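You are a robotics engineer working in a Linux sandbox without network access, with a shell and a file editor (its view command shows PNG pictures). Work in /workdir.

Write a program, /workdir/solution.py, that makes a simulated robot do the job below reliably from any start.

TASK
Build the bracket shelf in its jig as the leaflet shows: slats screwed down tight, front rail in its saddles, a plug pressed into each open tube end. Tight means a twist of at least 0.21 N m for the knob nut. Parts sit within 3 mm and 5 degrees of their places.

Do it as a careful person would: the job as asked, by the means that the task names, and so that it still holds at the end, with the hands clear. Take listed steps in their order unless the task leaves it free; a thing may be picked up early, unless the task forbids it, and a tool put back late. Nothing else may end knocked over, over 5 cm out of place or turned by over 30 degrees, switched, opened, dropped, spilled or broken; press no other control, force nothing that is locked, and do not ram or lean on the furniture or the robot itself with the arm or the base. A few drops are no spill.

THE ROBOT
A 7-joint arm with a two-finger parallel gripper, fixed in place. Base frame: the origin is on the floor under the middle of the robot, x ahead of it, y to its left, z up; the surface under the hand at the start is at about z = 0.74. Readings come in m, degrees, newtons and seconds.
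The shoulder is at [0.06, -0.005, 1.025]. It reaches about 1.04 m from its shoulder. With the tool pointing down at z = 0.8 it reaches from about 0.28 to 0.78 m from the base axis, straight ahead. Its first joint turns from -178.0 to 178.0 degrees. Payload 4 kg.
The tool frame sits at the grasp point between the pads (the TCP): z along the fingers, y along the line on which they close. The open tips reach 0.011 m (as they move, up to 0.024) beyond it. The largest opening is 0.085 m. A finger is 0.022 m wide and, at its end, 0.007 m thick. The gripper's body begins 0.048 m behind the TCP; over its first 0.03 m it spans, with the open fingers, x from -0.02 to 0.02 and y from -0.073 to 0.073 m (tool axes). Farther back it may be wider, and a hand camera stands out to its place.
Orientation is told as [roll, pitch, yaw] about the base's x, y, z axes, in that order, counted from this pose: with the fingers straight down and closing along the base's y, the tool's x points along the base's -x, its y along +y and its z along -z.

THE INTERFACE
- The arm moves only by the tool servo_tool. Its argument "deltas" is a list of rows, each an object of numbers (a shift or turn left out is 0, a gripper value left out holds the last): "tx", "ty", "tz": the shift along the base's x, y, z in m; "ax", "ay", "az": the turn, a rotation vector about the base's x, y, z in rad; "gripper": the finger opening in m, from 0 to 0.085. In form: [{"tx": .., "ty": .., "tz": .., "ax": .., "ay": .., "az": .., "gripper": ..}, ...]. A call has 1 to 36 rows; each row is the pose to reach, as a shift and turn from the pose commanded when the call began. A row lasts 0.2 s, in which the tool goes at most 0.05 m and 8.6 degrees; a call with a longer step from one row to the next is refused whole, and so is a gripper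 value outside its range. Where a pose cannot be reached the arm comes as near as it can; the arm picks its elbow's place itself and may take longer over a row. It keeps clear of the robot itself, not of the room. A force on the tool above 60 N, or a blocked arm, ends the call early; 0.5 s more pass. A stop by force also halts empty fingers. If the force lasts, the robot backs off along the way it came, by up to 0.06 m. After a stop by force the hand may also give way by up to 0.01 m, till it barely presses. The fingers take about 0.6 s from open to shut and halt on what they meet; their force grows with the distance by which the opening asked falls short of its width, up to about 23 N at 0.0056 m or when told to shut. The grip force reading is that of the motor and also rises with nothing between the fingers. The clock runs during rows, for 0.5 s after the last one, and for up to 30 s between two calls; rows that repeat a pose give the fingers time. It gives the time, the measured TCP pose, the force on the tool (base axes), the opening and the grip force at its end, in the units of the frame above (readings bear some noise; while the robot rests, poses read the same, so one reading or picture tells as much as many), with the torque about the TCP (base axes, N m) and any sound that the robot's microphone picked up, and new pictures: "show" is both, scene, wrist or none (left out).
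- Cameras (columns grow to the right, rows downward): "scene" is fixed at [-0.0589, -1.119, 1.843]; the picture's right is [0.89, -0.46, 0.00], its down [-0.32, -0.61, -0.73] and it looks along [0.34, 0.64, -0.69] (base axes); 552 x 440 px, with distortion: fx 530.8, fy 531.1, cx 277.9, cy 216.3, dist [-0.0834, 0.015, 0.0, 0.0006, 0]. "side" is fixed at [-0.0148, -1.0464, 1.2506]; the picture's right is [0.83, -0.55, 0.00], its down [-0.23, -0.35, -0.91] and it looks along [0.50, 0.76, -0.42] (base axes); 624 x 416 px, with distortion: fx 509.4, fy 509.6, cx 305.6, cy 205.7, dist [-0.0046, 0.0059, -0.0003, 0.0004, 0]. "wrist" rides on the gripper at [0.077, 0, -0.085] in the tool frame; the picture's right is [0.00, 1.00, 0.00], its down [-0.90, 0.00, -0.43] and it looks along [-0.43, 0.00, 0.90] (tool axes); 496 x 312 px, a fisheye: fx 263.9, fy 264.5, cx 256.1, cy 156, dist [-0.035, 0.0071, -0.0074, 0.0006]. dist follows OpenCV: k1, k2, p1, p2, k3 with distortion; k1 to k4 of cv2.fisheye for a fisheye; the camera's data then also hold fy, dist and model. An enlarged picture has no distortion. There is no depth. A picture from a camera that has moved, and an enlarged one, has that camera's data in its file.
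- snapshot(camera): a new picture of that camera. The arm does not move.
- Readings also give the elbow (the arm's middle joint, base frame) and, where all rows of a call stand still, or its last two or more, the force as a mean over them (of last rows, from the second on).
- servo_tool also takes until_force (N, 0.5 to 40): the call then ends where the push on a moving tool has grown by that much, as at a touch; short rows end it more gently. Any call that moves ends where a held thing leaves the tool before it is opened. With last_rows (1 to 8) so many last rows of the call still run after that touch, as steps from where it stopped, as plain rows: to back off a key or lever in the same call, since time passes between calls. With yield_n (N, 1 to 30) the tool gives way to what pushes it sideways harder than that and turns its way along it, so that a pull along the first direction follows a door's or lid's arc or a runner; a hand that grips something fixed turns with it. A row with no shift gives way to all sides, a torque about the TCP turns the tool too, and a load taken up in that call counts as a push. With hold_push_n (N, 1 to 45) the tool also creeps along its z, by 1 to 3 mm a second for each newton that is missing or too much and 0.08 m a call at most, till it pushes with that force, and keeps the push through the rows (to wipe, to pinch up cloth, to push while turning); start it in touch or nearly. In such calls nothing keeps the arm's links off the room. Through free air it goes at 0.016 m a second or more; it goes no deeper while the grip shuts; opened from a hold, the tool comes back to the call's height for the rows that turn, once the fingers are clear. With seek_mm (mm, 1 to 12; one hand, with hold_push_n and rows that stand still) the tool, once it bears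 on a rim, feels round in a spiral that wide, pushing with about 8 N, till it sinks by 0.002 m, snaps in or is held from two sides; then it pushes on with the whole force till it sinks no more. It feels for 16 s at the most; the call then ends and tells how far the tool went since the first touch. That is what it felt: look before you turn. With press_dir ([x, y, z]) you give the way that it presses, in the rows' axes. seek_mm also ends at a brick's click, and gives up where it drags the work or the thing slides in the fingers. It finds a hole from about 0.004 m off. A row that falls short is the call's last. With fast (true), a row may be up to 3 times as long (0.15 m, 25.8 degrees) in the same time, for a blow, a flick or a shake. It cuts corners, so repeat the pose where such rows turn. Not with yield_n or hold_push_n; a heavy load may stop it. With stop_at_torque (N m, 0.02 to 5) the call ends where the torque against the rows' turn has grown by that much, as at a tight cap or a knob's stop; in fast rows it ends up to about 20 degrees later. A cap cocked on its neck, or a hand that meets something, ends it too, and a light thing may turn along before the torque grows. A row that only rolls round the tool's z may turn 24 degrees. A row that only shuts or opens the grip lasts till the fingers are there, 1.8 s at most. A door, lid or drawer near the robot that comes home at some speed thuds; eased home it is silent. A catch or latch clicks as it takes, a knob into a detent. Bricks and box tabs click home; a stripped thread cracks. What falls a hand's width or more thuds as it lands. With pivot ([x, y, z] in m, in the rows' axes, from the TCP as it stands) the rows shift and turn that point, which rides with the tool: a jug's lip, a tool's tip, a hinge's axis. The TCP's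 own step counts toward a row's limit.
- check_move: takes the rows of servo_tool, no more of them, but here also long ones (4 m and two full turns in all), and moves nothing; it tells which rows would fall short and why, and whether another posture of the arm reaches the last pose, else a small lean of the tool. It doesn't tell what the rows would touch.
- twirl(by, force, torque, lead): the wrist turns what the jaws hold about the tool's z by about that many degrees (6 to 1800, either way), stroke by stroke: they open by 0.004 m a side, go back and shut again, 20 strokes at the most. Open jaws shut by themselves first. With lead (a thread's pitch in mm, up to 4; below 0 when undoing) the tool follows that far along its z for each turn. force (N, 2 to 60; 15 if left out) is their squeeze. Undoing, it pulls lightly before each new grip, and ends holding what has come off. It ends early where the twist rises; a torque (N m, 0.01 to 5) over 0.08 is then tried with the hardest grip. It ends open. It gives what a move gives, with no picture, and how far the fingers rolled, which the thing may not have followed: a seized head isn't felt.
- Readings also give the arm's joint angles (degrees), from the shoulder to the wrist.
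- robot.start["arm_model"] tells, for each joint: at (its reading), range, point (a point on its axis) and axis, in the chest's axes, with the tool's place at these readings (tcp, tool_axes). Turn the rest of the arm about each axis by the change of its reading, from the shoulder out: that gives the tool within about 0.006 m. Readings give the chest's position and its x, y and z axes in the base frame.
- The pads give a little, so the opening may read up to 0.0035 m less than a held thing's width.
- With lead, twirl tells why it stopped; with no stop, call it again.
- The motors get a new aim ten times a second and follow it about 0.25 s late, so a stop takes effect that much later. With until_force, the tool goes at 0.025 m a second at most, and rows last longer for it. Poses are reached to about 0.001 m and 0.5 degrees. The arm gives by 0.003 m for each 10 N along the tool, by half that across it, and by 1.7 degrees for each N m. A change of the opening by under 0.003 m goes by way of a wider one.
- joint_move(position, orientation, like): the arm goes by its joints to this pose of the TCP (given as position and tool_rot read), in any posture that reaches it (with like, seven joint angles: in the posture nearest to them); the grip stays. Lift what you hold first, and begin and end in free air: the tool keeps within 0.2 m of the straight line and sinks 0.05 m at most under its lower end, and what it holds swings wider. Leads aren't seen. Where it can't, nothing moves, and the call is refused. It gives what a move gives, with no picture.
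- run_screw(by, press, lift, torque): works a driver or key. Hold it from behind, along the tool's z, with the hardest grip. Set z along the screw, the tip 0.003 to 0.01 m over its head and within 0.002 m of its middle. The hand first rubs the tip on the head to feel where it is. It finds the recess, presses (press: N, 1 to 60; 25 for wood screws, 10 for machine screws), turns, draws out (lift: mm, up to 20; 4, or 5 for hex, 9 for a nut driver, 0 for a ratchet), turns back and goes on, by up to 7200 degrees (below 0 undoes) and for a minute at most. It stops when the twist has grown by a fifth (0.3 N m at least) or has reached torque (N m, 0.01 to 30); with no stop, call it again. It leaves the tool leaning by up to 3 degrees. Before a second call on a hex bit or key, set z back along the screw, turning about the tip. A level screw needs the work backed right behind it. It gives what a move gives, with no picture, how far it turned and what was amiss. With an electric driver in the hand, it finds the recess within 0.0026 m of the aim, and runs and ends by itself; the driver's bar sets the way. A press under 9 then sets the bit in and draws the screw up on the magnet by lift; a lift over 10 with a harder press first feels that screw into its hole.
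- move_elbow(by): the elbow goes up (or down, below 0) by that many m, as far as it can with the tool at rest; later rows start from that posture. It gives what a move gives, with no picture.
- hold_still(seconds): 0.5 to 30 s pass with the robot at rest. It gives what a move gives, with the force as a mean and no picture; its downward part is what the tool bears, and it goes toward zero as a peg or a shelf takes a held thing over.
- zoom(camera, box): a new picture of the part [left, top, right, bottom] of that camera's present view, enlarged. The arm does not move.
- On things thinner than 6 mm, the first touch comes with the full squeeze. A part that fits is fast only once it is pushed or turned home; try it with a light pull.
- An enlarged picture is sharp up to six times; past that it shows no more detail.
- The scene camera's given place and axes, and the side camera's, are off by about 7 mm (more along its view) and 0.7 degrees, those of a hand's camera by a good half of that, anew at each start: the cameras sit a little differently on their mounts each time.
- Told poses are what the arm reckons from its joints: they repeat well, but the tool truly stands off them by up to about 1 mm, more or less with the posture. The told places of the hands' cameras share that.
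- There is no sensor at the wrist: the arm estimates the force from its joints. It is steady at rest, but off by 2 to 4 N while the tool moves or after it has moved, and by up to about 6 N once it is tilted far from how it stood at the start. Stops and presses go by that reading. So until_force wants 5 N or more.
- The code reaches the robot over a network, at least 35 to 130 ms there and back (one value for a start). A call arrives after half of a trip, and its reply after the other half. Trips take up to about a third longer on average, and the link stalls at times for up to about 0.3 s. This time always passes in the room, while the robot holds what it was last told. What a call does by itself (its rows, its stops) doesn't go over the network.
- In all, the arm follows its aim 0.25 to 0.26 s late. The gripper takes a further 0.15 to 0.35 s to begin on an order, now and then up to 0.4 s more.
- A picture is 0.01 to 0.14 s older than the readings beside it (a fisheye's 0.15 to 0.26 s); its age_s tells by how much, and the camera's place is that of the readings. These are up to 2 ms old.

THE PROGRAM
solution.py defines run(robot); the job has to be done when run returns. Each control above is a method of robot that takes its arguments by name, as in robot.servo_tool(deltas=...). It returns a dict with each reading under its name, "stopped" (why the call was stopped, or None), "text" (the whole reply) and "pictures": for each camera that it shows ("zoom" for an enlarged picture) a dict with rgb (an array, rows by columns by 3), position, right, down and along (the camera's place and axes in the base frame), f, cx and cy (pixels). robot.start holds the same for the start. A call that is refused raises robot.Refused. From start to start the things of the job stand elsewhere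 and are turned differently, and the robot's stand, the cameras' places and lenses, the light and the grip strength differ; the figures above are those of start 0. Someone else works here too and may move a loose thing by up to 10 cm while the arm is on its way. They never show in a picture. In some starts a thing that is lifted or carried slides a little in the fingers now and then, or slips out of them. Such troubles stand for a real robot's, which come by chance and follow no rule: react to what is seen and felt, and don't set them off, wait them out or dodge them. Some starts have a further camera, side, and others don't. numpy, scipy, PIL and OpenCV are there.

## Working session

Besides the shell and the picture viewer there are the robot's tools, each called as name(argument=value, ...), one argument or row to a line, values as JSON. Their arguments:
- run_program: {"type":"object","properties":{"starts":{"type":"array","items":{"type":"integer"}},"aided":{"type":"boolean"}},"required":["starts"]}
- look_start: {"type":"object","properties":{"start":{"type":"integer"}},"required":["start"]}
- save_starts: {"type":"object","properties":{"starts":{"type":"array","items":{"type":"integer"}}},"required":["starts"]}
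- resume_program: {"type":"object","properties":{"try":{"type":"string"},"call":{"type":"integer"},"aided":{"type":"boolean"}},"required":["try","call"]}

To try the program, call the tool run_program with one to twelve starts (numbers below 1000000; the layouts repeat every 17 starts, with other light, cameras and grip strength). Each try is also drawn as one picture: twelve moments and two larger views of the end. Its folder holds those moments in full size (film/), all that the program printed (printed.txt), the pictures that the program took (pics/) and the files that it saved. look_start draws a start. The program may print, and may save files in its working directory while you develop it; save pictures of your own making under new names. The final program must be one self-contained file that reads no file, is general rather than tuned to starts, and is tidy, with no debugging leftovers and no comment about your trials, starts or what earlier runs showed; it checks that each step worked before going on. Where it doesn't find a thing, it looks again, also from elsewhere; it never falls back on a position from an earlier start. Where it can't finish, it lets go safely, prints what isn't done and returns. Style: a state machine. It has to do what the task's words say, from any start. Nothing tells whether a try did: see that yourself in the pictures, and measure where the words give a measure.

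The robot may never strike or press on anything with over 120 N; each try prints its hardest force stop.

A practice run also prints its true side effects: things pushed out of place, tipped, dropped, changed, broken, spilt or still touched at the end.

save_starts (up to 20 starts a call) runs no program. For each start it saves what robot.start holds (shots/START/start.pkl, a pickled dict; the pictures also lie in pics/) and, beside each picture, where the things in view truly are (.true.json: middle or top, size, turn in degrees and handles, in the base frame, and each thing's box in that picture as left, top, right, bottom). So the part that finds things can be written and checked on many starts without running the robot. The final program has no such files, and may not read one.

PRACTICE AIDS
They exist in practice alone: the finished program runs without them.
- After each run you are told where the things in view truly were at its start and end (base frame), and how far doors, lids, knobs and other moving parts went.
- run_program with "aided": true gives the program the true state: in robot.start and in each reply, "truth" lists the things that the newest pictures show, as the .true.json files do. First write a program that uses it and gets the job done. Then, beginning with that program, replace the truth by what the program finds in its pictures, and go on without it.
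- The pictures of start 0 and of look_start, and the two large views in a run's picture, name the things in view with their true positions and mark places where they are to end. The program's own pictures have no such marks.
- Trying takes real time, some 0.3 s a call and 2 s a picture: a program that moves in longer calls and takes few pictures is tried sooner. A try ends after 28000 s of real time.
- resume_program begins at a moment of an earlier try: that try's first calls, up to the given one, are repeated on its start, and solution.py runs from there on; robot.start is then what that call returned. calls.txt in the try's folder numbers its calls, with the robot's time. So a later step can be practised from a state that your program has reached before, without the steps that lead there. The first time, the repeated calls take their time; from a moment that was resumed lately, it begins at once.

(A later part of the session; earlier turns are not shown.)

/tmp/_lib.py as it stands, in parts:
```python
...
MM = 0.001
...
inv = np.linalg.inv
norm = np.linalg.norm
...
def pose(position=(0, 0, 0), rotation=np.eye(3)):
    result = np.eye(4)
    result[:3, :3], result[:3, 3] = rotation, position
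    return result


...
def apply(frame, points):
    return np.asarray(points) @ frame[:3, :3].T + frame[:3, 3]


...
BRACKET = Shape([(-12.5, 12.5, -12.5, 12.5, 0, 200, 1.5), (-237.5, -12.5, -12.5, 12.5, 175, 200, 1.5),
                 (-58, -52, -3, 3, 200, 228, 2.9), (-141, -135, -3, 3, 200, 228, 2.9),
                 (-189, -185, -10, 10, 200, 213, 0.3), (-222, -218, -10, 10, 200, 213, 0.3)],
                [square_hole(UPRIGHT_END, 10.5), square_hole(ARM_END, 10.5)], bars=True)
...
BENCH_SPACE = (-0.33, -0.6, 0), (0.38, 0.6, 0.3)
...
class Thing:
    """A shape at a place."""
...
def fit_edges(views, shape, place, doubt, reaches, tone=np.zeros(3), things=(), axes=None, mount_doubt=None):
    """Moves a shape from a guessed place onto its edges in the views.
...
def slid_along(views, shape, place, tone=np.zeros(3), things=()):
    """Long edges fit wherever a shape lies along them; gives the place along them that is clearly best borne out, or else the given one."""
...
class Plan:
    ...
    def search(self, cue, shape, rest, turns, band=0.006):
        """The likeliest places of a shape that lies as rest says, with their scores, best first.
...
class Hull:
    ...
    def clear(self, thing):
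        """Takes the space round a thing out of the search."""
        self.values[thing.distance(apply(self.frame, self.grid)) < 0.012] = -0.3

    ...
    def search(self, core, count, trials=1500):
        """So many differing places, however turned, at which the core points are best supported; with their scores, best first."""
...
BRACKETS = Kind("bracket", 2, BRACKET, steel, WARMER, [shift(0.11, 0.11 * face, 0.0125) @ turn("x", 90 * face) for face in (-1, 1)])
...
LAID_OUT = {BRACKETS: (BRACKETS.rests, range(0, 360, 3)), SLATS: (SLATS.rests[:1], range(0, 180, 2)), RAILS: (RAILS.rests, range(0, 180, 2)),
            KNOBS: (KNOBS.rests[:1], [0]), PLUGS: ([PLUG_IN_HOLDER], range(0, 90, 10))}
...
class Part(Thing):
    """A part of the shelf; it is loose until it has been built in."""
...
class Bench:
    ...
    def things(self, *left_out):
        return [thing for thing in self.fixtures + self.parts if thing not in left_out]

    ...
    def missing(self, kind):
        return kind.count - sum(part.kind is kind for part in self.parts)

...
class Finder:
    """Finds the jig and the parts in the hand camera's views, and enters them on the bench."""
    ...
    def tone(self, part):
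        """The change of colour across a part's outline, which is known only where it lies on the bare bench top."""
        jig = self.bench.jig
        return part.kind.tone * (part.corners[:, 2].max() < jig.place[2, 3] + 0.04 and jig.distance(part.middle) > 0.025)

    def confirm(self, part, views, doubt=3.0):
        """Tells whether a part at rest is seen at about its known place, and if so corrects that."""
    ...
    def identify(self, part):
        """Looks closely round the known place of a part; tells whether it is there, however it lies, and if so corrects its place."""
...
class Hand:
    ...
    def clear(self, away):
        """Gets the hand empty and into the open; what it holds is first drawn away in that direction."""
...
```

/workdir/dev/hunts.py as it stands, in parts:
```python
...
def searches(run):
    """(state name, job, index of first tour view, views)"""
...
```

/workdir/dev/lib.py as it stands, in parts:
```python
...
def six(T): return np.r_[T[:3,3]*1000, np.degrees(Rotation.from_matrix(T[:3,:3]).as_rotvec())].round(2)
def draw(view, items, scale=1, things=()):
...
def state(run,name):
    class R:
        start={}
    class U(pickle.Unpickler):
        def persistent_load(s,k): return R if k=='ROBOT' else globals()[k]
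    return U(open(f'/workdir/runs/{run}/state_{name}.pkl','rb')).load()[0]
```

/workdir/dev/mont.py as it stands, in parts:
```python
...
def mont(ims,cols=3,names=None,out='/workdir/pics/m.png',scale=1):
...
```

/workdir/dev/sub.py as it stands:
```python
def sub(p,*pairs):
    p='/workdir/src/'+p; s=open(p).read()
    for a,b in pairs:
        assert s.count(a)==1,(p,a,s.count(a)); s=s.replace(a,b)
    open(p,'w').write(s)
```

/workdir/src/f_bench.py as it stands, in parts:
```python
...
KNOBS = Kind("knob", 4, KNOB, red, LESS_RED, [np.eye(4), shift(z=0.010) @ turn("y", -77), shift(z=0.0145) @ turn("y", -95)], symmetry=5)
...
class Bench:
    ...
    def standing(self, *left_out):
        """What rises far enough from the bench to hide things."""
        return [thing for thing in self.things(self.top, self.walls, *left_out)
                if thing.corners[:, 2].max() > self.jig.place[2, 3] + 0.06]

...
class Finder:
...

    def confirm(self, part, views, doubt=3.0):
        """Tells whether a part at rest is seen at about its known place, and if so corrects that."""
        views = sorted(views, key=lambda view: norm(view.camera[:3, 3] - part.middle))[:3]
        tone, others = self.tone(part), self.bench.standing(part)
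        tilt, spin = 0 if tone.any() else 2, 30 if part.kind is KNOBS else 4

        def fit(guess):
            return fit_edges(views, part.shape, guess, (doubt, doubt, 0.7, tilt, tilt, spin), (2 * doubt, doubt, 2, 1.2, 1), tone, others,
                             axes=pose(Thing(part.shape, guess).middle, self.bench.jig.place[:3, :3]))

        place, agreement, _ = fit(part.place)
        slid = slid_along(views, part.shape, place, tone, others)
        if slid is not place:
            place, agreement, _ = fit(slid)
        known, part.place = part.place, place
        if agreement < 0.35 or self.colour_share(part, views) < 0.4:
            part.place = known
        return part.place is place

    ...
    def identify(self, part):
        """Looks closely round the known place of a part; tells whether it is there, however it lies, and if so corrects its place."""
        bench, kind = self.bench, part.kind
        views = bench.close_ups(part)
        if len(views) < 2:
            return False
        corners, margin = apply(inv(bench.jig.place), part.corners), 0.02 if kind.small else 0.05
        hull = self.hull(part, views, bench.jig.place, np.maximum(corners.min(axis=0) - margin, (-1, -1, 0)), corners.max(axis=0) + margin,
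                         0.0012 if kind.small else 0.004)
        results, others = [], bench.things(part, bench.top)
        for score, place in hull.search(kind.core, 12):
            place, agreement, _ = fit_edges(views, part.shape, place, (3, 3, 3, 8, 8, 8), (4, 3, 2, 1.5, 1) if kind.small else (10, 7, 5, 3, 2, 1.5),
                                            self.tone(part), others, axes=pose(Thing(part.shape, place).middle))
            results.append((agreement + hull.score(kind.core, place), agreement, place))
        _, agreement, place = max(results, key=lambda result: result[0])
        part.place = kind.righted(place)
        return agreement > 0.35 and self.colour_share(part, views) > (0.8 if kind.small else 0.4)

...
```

```bash
cd /workdir; cat runs/044_start53/printed.txt | cut -c1-150 | head -50; cat > /tmp/p4.py <<'E'
import sys; sys.argv=['x']; __name__='m'
exec(open('/workdir/dev/hunts.py').read())
out,V=searches('044_start53'); ims=[]
n,job,a,views=out[2]; b=job.bench
for i in (5,6,7,9): ims.append(draw(views[i],[(p.shape,p.place) for p in b.parts if p.loose],1.5))
n,job,a,views=out[5]; b=job.bench
print(apply(inv(b.jig.place),[0.039,-0.359,0.753]))
for i in (1,3): ims.append(draw(views[i],[(p.shape,p.place) for p in b.parts if p.loose],1.5))
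mont(ims,2)
E
python3 /tmp/p4.py
```

```text
  put knob [-235.  -99.   -0.] -> [-115. -355.    0.] slant 15 call 47
  put knob [-282.  -65.   -0.] -> [ -35. -315.    0.] slant 0 call 74
DROP plug for plug in the left upright at [ -3. 212. 264.] share 0.79 call 164
plug in the left upright: the plug slipped out of the fingers
  (call 166 t 260.7 )
  hunt plug []
DROP plug for plug in the right upright at [ 31. 237. 198.] share 0.54 call 295
plug in the right upright: the plug slipped out of the fingers
  (call 297 t 478.7 )
  hunt plug []
DROP slat for back slat at [ -7.  80. 356.] share 0.82 call 537
back slat: the slat slipped out of the fingers
  (call 539 t 874.9 )
  hunt slat []
  hunt plug []
back slat: the fingers met something beside the slat
  (call 659 t 1096.9 )
  hunt slat [[-23.0, 349.0, 28.0, 0.1, -0.0, 1.0]]
  hunt plug [[46.0, 373.0, 14.0, -0.0, 0.0, -1.0]]
  put slat [-23. 350.  21.] -> [125. 205.   0.] slant 10 call 791
DROP knob for back right knob nut at [-143. -302.   72.] share 0.21 call 874
back right knob nut: the knob slipped out of the fingers
  (call 876 t 1481.9 )
  hunt knob [[-157.0, -299.0, 15.0, -0.4, 0.8, 0.5]]
  hunt plug []
  put knob [-160. -310.    7.] -> [-155. -275.    0.] slant 16 call 1003
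  put knob [  -5. -414.   -1.] -> [ -35. -395.    0.] slant 15 call 1067
DROP knob for front right knob nut at [-115. -164.  278.] share 0.81 call 1091
front right knob nut: the knob slipped out of the fingers
  (call 1093 t 1878.1 )
  hunt knob [[-288.0, -173.0, 10.0, 0.0, -0.1, -1.0]]
  hunt plug []
  drag knob True [-21. -77.   0.] slant 0 call 1214
  put knob [-246. -240.   21.] -> [-235. -275.   14.] slant 27 call 1245
  put knob [-228. -276.    6.] -> [-235. -275.    0.] slant 19 call 1271
DROP rail for front rail at [ 17. 362.  77.] share 0.18 call 1311
front rail: the rail slipped out of the fingers
  (call 1313 t 2308.6 )
  hunt rail [[-71.0, 355.0, 14.0, 0.0, 0.1, 1.0]]
  hunt plug []
  put plug [ 46. 372.  12.] -> [ 45. 285.  12.] slant 44 call 1467
plug in the rail's right end: no plug is in sight
  (call 1547 t 2716.9 )
  hunt plug []
plug in the rail's right end: no plug is in sight
  (call 1647 t 2882.1 )
  hunt plug []
plug in the rail's right end: no plug is in sight
  (call 1748 t 3041.8 )
  hunt plug []
[-0.287  -0.1732  0.0123]
```

View /workdir/pics/m.png

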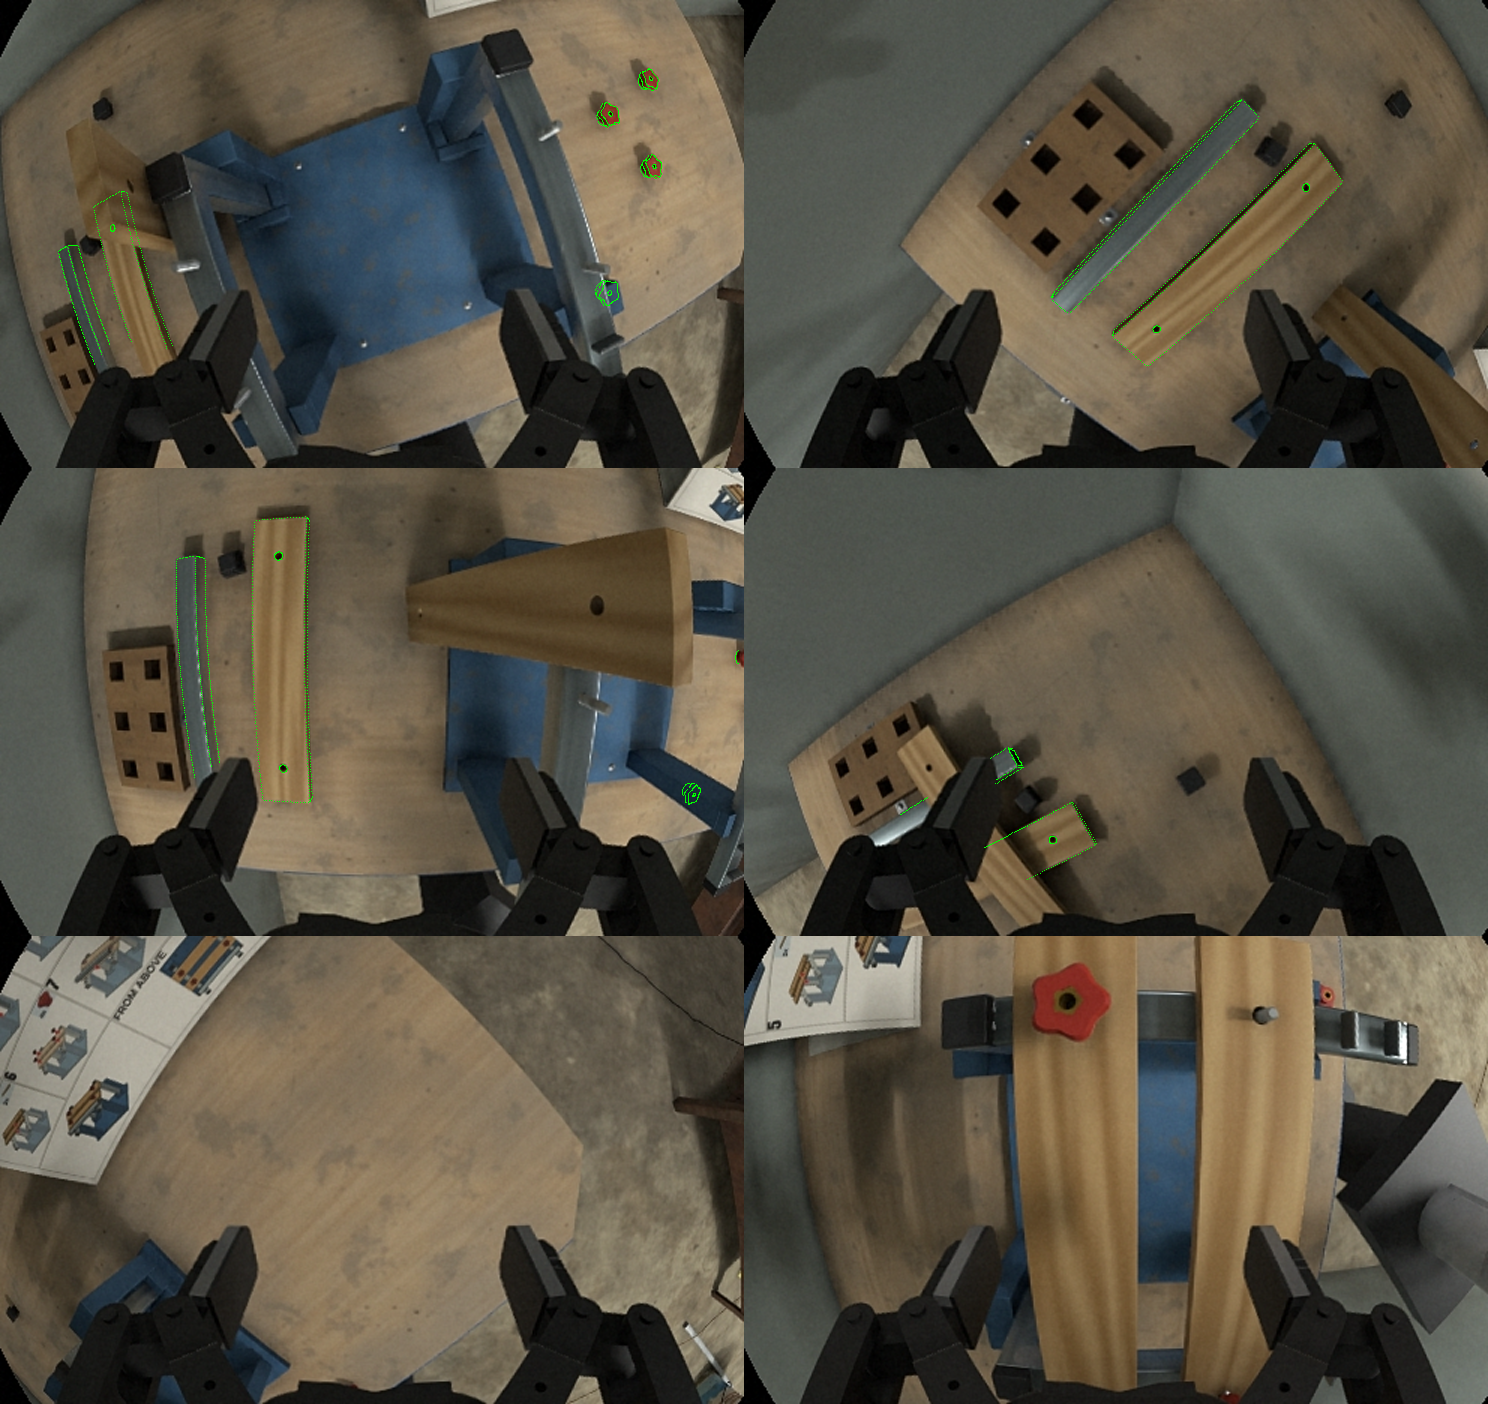

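```bash
cd /workdir; cat > dev/idents.py <<'E'
import sys; ARGS=sys.argv[1:]; __name__='m'
exec(open('/workdir/dev/hunts.py').read())
ims=[]; names=[]
_share=Finder.colour_share; LAST={}
def _s(self,part,views):
    LAST['share']=r=_share(self,part,views); return r
Finder.colour_share=_s
for run in ARGS:
    out,V=searches(run)
    ids=[(m[1],m[2]=='True',np.array(m[3].split(),float)*MM,int(m[4]),int(m[5])) for m in re.finditer(r'IDENTIFY (\w+) (\w+) from \[(.*?)\] .*?shots (\d+) (\d+)',open(f'/workdir/runs/{run}/log.txt').read())]
    seen=[]
    for k,(n,job,a,views) in enumerate(out):
        b,f=job.bench,job.finder; nxt=out[k+1][2] if k+1<len(out) else 9999
        b.parts=[p for p in b.parts if not p.loose or f.confirm(p,views)]
        for kind in filter(b.missing,LAID_OUT):
            hull=f.hull(Part(kind,np.eye(4)),views,b.jig.place,*BENCH_SPACE,0.007)
            for _ in range(b.missing(kind)):
                s,place=hull.search(kind.core,1)[0]; p=Part(kind,place); hull.clear(p)
                rec=[i for i in ids if i[0]==kind.name and a<i[3]<nxt and norm(i[2]-p.middle)<(0.02 if kind.small else 0.08) and i[4]-i[3]>1]
                if not rec or s<0.05: continue
                _,ok,_,s0,s1=rec[0]; b.close_ups=lambda part:V[s0:s1]; b.parts.append(p); t=time.time(); LAST['share']=-1
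                r=f.identify(p); ag=fit_edges(V[s0:s1],p.shape,p.place,(0.1,)*6,(1.5,),f.tone(p),b.things(p,b.top))[1]
                print(run,n,kind.name,'was',ok,'now',r,f'agree {ag:.2f} share {LAST["share"]:.2f}','shots',s0,s1,(p.middle*1000).round(),'up',p.place[2,:3].round(2),f'{time.time()-t:.0f}s',flush=True)
                if not (ok and r):
                    for v in V[s0:s1]:
                        im=draw(v,[(p.shape,p.place)]); ims.append(cv2.resize(im,(400,int(400*im.shape[0]/im.shape[1])),interpolation=cv2.INTER_AREA)); names.append(f'{n} {r}')
                if not r: b.parts.remove(p)
if ims: mont(ims,3,names,out=f'/workdir/pics/id_{ARGS[0]}.png')
E
(python3 dev/idents.py 044_start53 > /tmp/h1.txt 2>&1 &  python3 dev/idents.py 044_start57 044_start58 043_start54 > /tmp/h2.txt 2>&1; wait); cat /tmp/h1.txt /tmp/h2.txt | cut -c1-170
```

```text
044_start53 r659 slat was True now True agree 0.76 share 0.99 shots 149 152 [ 595. -177.  767.] up [ 0.09 -0.02  1.  ] 3s
044_start53 r659 plug was True now True agree 0.49 share 1.00 shots 160 163 [ 661. -209.  753.] up [ 0.05 -0.02 -1.  ] 3s
044_start53 r876 knob was True now True agree 0.53 share 0.98 shots 196 199 [  42. -540.  754.] up [-0.28  0.81  0.51] 2s
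044_start53 r1093 knob was True now True agree 0.57 share 0.93 shots 240 243 [  38. -358.  750.] up [-0.01 -0.08 -1.  ] 2s
044_start53 r1313 rail was True now True agree 0.49 share 1.00 shots 285 288 [ 566. -138.  753.] up [-0.   -0.03  1.  ] 3s
044_start57 r60 bracket was False now False agree 0.30 share -1.00 shots 28 31 [341. -12. 831.] up [0.71 0.02 0.71] 4s
044_start57 r173 bracket was True now True agree 0.58 share 0.85 shots 56 59 [ 399. -489.  752.] up [-0.   -1.    0.01] 4s
044_start57 r173 bracket was False now True agree 0.57 share 0.79 shots 59 62 [320.  -9. 818.] up [0.69 0.   0.72] 5s
044_start57 r323 bracket was True now True agree 0.57 share 0.82 shots 90 93 [ 402. -492.  751.] up [ 0.   -1.    0.02] 2s
044_start57 r323 bracket was True now True agree 0.77 share 0.80 shots 93 96 [319. -11. 817.] up [0.69 0.   0.72] 5s
044_start58 r45 knob was True now True agree 0.66 share 0.93 shots 26 29 [ 208. -547.  750.] up [-0.03  0.04 -1.  ] 1s
044_start58 r180 bracket was True now True agree 0.71 share 0.79 shots 52 55 [ 182. -412.  866.] up [-0.    0.01  1.  ] 6s
043_start54 r44 knob was True now True agree 0.79 share 0.98 shots 26 29 [ 843. -187.  755.] up [ 0.31  0.95 -0.02] 1s
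043_start54 r418 slat was True now True agree 0.93 share 1.00 shots 94 97 [720. -72. 755.] up [-0.   -0.28  0.96] 3s
043_start54 r418 knob was True now True agree 0.83 share 0.96 shots 91 94 [ 859. -183.  754.] up [ 0.28 -0.84  0.46] 1s
```

```bash
cd /workdir; cat > /tmp/e3.py <<'E'
exec(open('/workdir/dev/sub.py').read())
sub('f_bench.py',
('''    def confirm(self, part, views, doubt=3.0):
        """Tells whether a part at rest is seen at about its known place, and if so corrects that."""
        views = sorted(views, key=lambda view: norm(view.camera[:3, 3] - part.middle))[:3]
        tone, others = self.tone(part), self.bench.standing(part)
        tilt, spin = 0 if tone.any() else 2, 30 if part.kind is KNOBS else 4

        def fit(guess):
            return fit_edges(views, part.shape, guess, (doubt, doubt, 0.7, tilt, tilt, spin), (2 * doubt, doubt, 2, 1.2, 1), tone, others,
                             axes=pose(Thing(part.shape, guess).middle, self.bench.jig.place[:3, :3]))

        place, agreement, _ = fit(part.place)
        slid = slid_along(views, part.shape, place, tone, others)
        if slid is not place:
            place, agreement, _ = fit(slid)
        known, part.place = part.place, place
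''','''    def fit(self, part, views, guesses, doubt, reaches, others):
        """The place and agreement of a part's edges from each guess; the best is also tried slid along its length."""
        def fitted(guess):
            axes = pose(Thing(part.shape, guess).middle, self.bench.jig.place[:3, :3])
            return fit_edges(views, part.shape, guess, doubt, reaches, self.tone(part), others, axes)[:2]

        fits = list(map(fitted, guesses))
        best = int(np.argmax([agreement for _, agreement in fits]))
        slid = slid_along(views, part.shape, fits[best][0], self.tone(part), others)
        if slid is not fits[best][0]:
            fits[best] = fitted(slid)
        return fits

    def confirm(self, part, views, doubt=3.0):
        """Tells whether a part at rest is seen at about its known place, and if so corrects that."""
        views = sorted(views, key=lambda view: norm(view.camera[:3, 3] - part.middle))[:3]
        tilt, spin = 0 if self.tone(part).any() else 2, 30 if part.kind is KNOBS else 4
        (place, agreement), = self.fit(part, views, [part.place], (doubt, doubt, 0.7, tilt, tilt, spin), (2 * doubt, doubt, 2, 1.2, 1),
                                       self.bench.standing(part))
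        known, part.place = part.place, place
'''),
('''        results, others = [], bench.things(part, bench.top)
        for score, place in hull.search(kind.core, 12):
            place, agreement, _ = fit_edges(views, part.shape, place, (3, 3, 3, 8, 8, 8), (4, 3, 2, 1.5, 1) if kind.small else (10, 7, 5, 3, 2, 1.5),
                                            self.tone(part), others, axes=pose(Thing(part.shape, place).middle))
            results.append((agreement + hull.score(kind.core, place), agreement, place))
        _, agreement, place = max(results, key=lambda result: result[0])
''','''        fits = self.fit(part, views, [place for _, place in hull.search(kind.core, 12)], (3, 3, 3, 8, 8, 8),
                        (4, 3, 2, 1.5, 1) if kind.small else (10, 7, 5, 3, 2, 1.5), bench.things(part, bench.top))
        place, agreement = max(fits, key=lambda fit: fit[1] + hull.score(kind.core, fit[0]))
'''))
E
python3 /tmp/e3.py; python3 dev/idents.py 044_start57 044_start58 | cut -c1-170
```

```text
044_start57 r60 bracket was False now False agree 0.30 share -1.00 shots 28 31 [341. -12. 831.] up [0.71 0.02 0.71] 6s
044_start57 r173 bracket was True now True agree 0.58 share 0.85 shots 56 59 [ 399. -489.  752.] up [-0.   -1.    0.01] 6s
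044_start57 r173 bracket was False now True agree 0.57 share 0.79 shots 59 62 [320.  -9. 818.] up [0.69 0.   0.72] 7s
044_start57 r323 bracket was True now True agree 0.57 share 0.82 shots 90 93 [ 402. -492.  751.] up [ 0.   -1.    0.02] 5s
044_start57 r323 bracket was True now True agree 0.77 share 0.80 shots 93 96 [319. -11. 817.] up [0.69 0.   0.72] 6s
044_start58 r45 knob was True now True agree 0.66 share 0.93 shots 26 29 [ 208. -547.  750.] up [-0.03  0.04 -1.  ] 1s
044_start58 r180 bracket was True now True agree 0.71 share 0.79 shots 52 55 [ 182. -412.  866.] up [-0.    0.01  1.  ] 7s
```

```bash
cd /workdir; cat > /tmp/p5.py <<'E'
import sys; __name__='m'
exec(open('/workdir/dev/hunts.py').read())
out,V=searches('044_start57'); n,job,a,views=out[0]; b,f=job.bench,job.finder; kind=BRACKETS
T=[p for p in state('044_start57','r323').bench.parts if p.kind is BRACKETS]
hull=f.hull(Part(kind,np.eye(4)),views,b.jig.place,*BENCH_SPACE,0.007)
s,place=hull.search(kind.core,1)[0]; p=Part(kind,place); b.parts.append(p); print(s,six(place),p.middle)
vs=V[28:31]
corners=apply(inv(b.jig.place),p.corners)
for name,use in (('close',vs),('all',vs+views)):
    t=time.time()
    h=f.hull(p,use,b.jig.place,np.maximum(corners.min(axis=0)-0.05,(-1,-1,0)),corners.max(axis=0)+0.05,0.004)
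    c=h.search(kind.core,12); fits=f.fit(p,vs,[x for _,x in c],(3,3,3,8,8,8),(10,7,5,3,2,1.5),b.things(p,b.top))
    print(name,time.time()-t)
    for (s,x),(y,ag) in list(zip(c,fits))[:6]: print(f'  {s:.2f}',(Thing(BRACKET,x).middle*1000).round(),x[2,:3].round(2),'->',(Thing(BRACKET,y).middle*1000).round(),y[2,:3].round(2),f'{ag:.2f} {h.score(kind.core,y):.2f}')
best=max(fits,key=lambda q:q[1])[0]
mont([cv2.resize(draw(v,[(BRACKET,x)]),None,fx=0.7,fy=0.7) for x in (place,best) for v in vs],3)
E
python3 /tmp/p5.py
```

```text
0.3751335248622253 [197.81   0.63 750.11  59.22   0.92 165.74] [ 0.3479 -0.0085  0.824 ]
close 5.669758081436157
  0.14 [310.  -3. 832.] [0.69 0.04 0.72] -> [307.  -6. 836.] [0.66 0.07 0.75] 0.22 0.10
  0.10 [344. -13. 832.] [0.7  0.05 0.72] -> [341. -12. 831.] [0.71 0.02 0.71] 0.30 0.05
  0.08 [324. -12. 828.] [ 0.56 -0.16  0.81] -> [321. -10. 833.] [ 0.6  -0.07  0.8 ] 0.25 0.08
  0.06 [311.  13. 861.] [ 0.71 -0.15  0.69] -> [313.   8. 860.] [ 0.71 -0.12  0.69] 0.22 0.05
  0.06 [313.  -7. 837.] [0.58 0.2  0.79] -> [311. -11. 837.] [0.59 0.12 0.8 ] 0.19 0.05
  0.06 [310.  11. 835.] [0.65 0.25 0.71] -> [306.   9. 835.] [0.68 0.18 0.71] 0.19 0.06
all 10.994297504425049
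  0.39 [321.  -9. 821.] [ 0.7  -0.    0.71] -> [319.  -7. 819.] [0.69 0.   0.72] 0.65 0.37
  0.37 [348.  -8. 826.] [0.61 0.   0.79] -> [349.  -6. 824.] [ 0.63 -0.07  0.78] 0.22 0.34
  0.32 [346. -10. 822.] [0.75 0.02 0.66] -> [349. -10. 819.] [0.73 0.   0.68] 0.29 0.33
  0.31 [326.  -8. 828.] [0.57 0.01 0.82] -> [324. -10. 832.] [ 0.61 -0.06  0.79] 0.24 0.31
  0.30 [316.  10. 852.] [ 0.71 -0.13  0.69] -> [317.   3. 856.] [ 0.71 -0.09  0.7 ] 0.23 0.28
```

View /workdir/pics/m.png

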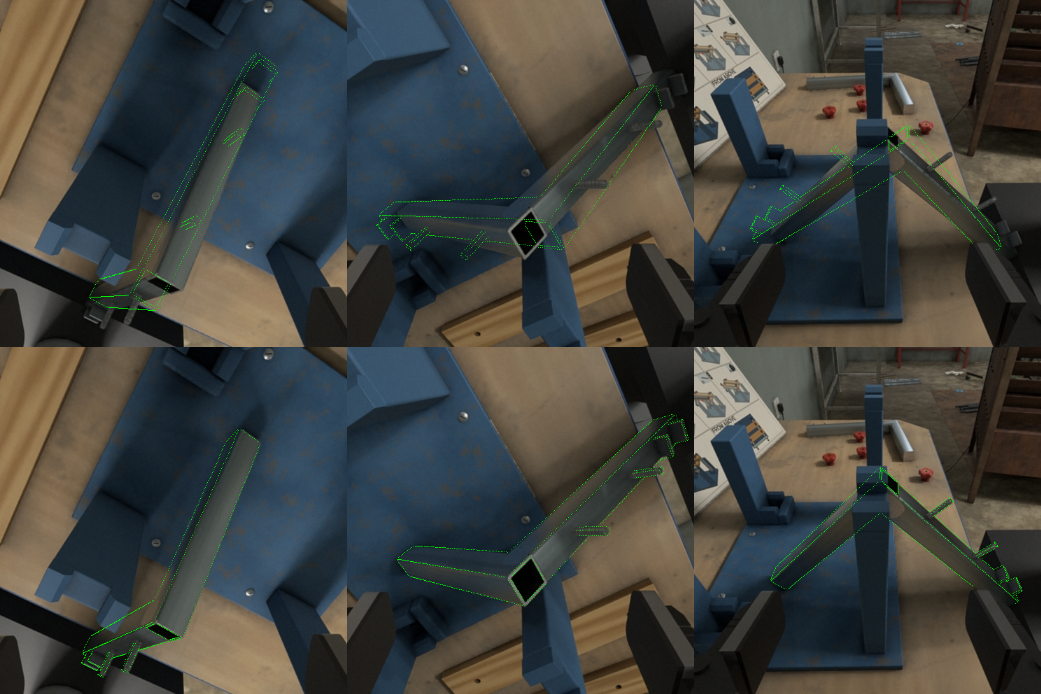

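```bash
cd /workdir; grep -n -m1 -A32 "== next 0" runs/043_start52/log.txt | cut -c1-150; grep -A12 "fit BRACKET" runs/044_start58/log.txt | sed -n 30,60p | cut -c1-150; cat runs/044_start58/printed.txt runs/044_start57/printed.txt | cut -c1-140 | head -40
```

```text
54:== next 0 cpu 10 wall 165
55-  [47] servo 1  t=70.0 p=[46.8 -607.6 820.3] F=[1.5 1.0 -1.0] w=44.5 
56-  [48] joint   t=73.8 p=[214.0 -585.5 865.1] F=[1.0 0.2 -0.1] w=44.5 
57-  [49] servo 1  t=74.5 p=[213.7 -585.4 864.9] F=[1.4 0.4 0.0] w=44.5 
58-  fit BRACKET [ 0.29  0.65 -0.05 -0.   -0.   -0.11] 0.86
59-  share bracket 1 0.87
60-  [51] servo 3  t=75.7 p=[215.0 -584.6 800.4] F=[0.5 1.3 -0.3] w=44.5 
61-  [52] servo 7 {'until_force': 10} t=77.7 p=[214.1 -585.3 764.9] F=[0.7 0.5 -1.3] w=44.5 
62-  [53] servo 1  t=79.3 p=[214.1 -585.3 764.9] F=[0.6 0.3 -1.1] w=25.0 
63-  [54] servo 5  t=80.8 p=[214.4 -585.1 815.4] F=[0.3 1.0 -6.7] w=25.0 
64-  [55] joint   t=82.7 p=[132.9 -619.4 912.4] F=[1.0 1.1 -5.8] w=25.0 
65-  [56] joint   t=85.4 p=[154.6 -519.8 972.4] F=[2.7 1.0 -7.8] w=25.0 
66-  [57] joint   t=86.8 p=[250.6 -440.4 1005.3] F=[2.5 1.4 -9.3] w=25.0 
67-  [58] servo 1  t=87.6 p=[249.2 -440.6 1005.1] F=[2.9 1.6 -8.5] w=25.0 
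68-  fit BRACKET [ 0.14 -0.07  0.29 -0.39 -0.14 -0.09] 0.82
69-  fit BRACKET [ 0.11 -0.41  2.09  0.25  0.97  0.07] 0.84
70-  fit BRACKET [-0.98  0.04 -0.09 -0.02  1.97 -1.15] 0.7
71-  fit BRACKET [ 0.14 -0.43  2.22  0.33 -6.8   0.05] 0.83
72-  fit BRACKET [-0.   -0.41 -2.64  0.36  1.11  0.07] 0.84
73-  fit BRACKET [-1.49 -0.71 -0.46 -0.25  5.17 -0.61] 0.78
74-  fit BRACKET [ 0.71 -0.41 -2.45  0.35 -6.64  0.05] 0.84
75-  [60] servo 2  t=88.7 p=[250.0 -440.9 957.6] F=[2.9 1.0 -8.4] w=25.0 
76-  [61] servo 4 {'until_force': 10} t=90.3 p=[251.6 -440.2 947.1] F=[3.9 3.0 -5.4] w=25.0 stopped in row 4: the force on the tool changed by as much
77-  [62] servo 1  t=91.5 p=[249.6 -441.3 947.1] F=[2.3 0.8 -1.9] w=41.0 
78-  [63] servo 4  t=92.8 p=[207.9 -468.6 947.3] F=[3.4 2.0 -2.6] w=41.0 
79-  [64] servo 5  t=94.4 p=[207.6 -468.2 1047.7] F=[2.9 1.1 -2.8] w=41.0 
80-  [65] servo 1  t=95.7 p=[207.6 -468.3 1047.7] F=[3.1 1.4 -3.0] w=60.8 
81-  [66] joint   t=96.9 p=[210.4 -462.5 1099.1] F=[2.1 1.1 -3.0] w=60.8 
82-  [67] joint   t=100.4 p=[273.9 -428.2 1050.3] F=[1.0 -1.3 -1.6] w=60.8 
83-  [68] joint   t=103.8 p=[281.1 -421.5 1054.1] F=[1.4 0.8 -2.1] w=60.8 
84-  [69] joint   t=107.4 p=[265.1 -432.5 1119.0] F=[0.7 1.0 -0.9] w=60.8 
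85-  [70] joint   t=108.5 p=[268.7 -440.4 1051.1] F=[0.0 1.1 -0.4] w=60.8 
86-  [71] servo 1  t=109.2 p=[268.8 -440.3 1051.5] F=[0.3 0.3 -0.1] w=60.8 
  share bracket 1 1.0
  [178] servo 3  t=288.1 p=[229.9 -468.0 995.2] F=[0.8 -0.7 -0.3] w=60.5 
  [179] servo 8 {'until_force': 10} t=290.3 p=[227.1 -465.9 960.5] F=[0.4 0.4 -0.9] w=60.5 
  [180] servo 1  t=291.7 p=[227.6 -465.5 960.6] F=[1.0 0.6 -0.9] w=25.2 
== RECOVER
STATE r180 call 180 t 293.3
  [181] servo 1  t=294.4 p=[227.4 -465.6 1010.7] F=[-0.7 1.2 -1.3] w=16.0 
  [182] servo 3  t=295.6 p=[227.0 -465.7 1051.7] F=[0.2 0.6 -0.8] w=16.0 
  [184] servo 1  t=297.1 p=[226.9 -465.8 1051.5] F=[-0.3 0.7 -0.4] w=84.8 
  [185] joint   t=300.7 p=[254.9 -427.2 1052.7] F=[-0.7 -0.4 -1.5] w=84.8 
  [186] joint   t=304.3 p=[270.7 -389.4 1054.7] F=[-0.1 0.5 -1.0] w=84.8 
  [187] joint   t=307.9 p=[279.2 -352.9 1052.3] F=[0.1 0.2 -0.4] w=84.8 
--
  fit BRACKET [ 0.39  0.5   0.46  1.27 -0.21 -0.04] 0.92
  share bracket 1 0.81
  [284] servo 3  t=488.6 p=[294.1 -458.4 924.0] F=[-2.1 -2.5 -2.5] w=44.8 
  [285] servo 7 {'until_force': 10} t=490.6 p=[272.9 -480.0 906.8] F=[-1.1 -1.6 -2.3] w=44.8 
  [286] servo 1  t=492.4 p=[273.1 -479.9 906.7] F=[-1.5 -1.6 -1.9] w=24.8 
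  [287] servo 5  t=493.9 p=[273.0 -479.6 956.9] F=[-2.7 -3.7 -8.0] w=24.8 
  [288] joint   t=495.3 p=[273.2 -480.2 956.2] F=[-2.5 -3.3 -8.2] w=24.8 
  [289] servo 4  t=496.7 p=[273.6 -479.4 931.0] F=[-2.8 -4.0 -7.9] w=24.8 
  [290] servo 8 {'until_force': 6} t=499.3 p=[273.6 -480.3 906.7] F=[-3.0 -2.1 -6.3] w=24.8 stopped in row 8: the force on the tool changed by as much
  [291] servo 1  t=500.5 p=[273.7 -480.3 906.7] F=[-2.1 -3.2 -2.8] w=40.3 
  [292] servo 4  t=501.8 p=[304.4 -448.5 931.5] F=[-1.9 -3.7 -2.1] w=40.3 
  [293] joint   t=504.0 p=[312.4 -452.6 1055.0] F=[-2.4 -3.5 -3.6] w=40.3 
  [294] joint   t=507.8 p=[186.4 -437.0 1184.2] F=[0.5 -0.9 -1.6] w=40.3 
--
  fit BRACKET [-0.24 -2.01  1.11 -0.3   0.27 -0.28] 0.87
  share bracket 1 0.81
  [313] servo 3  t=541.7 p=[295.1 -459.4 924.2] F=[-2.8 -3.2 -2.3] w=45.5 
  [314] servo 7 {'until_force': 10} t=543.6 p=[273.6 -480.4 906.4] F=[-1.2 -2.3 -2.3] w=45.5 
DROP knob for left bracket at [ -65. -138.  235.] share 0.42 call 43
left bracket: the knob slipped out of the fingers
  (call 45 t 68.4 )
  hunt knob [[-84.0, -188.0, 11.0, -0.0, 0.0, -1.0]]
  put knob [ -83. -189.   21.] -> [ -83. -189.   21.] slant 30 call 137
left bracket: the bracket slipped out of the fingers
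  (call 180 t 293.3 )
  hunt bracket [[-197.0, -112.0, 126.0, -0.0, -0.0, 1.0]]
  put knob [ -83. -186.   22.] -> [ -83. -186.   22.] slant 30 call 265
  put bracket [ -86. -113.   13.] -> [ -86. -113.   13.] slant 61 call 292
  put bracket [ -85. -112.   13.] -> [ -85. -112.   13.] slant 60 call 321
  put bracket [ -85. -112.   13.] -> [ -85. -112.   13.] slant 60 call 350
  put bracket [ -85. -113.   13.] -> [ -85. -113.   13.] slant 60 call 380
  put bracket [ -86. -113.   13.] -> [ -86. -113.   13.] slant 61 call 409
  put bracket [ -85. -114.   13.] -> [ -85. -114.   13.] slant 60 call 439
  put bracket [ -85. -114.   13.] -> [ -85. -114.   13.] slant 60 call 468
  put bracket [ -84. -114.   13.] -> [ -84. -114.   13.] slant 60 call 497
not done: left bracket
not done: right bracket
not done: plug in the left upright
not done: plug in the right upright
not done: plug in the left arm
not done: plug in the right arm
not done: back slat
not done: front slat
not done: back left knob nut
not done: back right knob nut
not done: front left knob nut
not done: front right knob nut
not done: front rail
not done: plug in the rail's left end
not done: plug in the rail's right end
end: calls 510 cpu 92 wall 888
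DROP bracket for left bracket at [-93.  49. 266.] share 0.6 call 58
left bracket: the bracket slipped out of the fingers
  (call 60 t 89.5 )
  hunt bracket []
left bracket: the bracket slipped out of the fingers
  (call 173 t 335.6 )
  hunt bracket [[-120.0, -436.0, 11.0, -0.0, -1.0, 0.0]]
```

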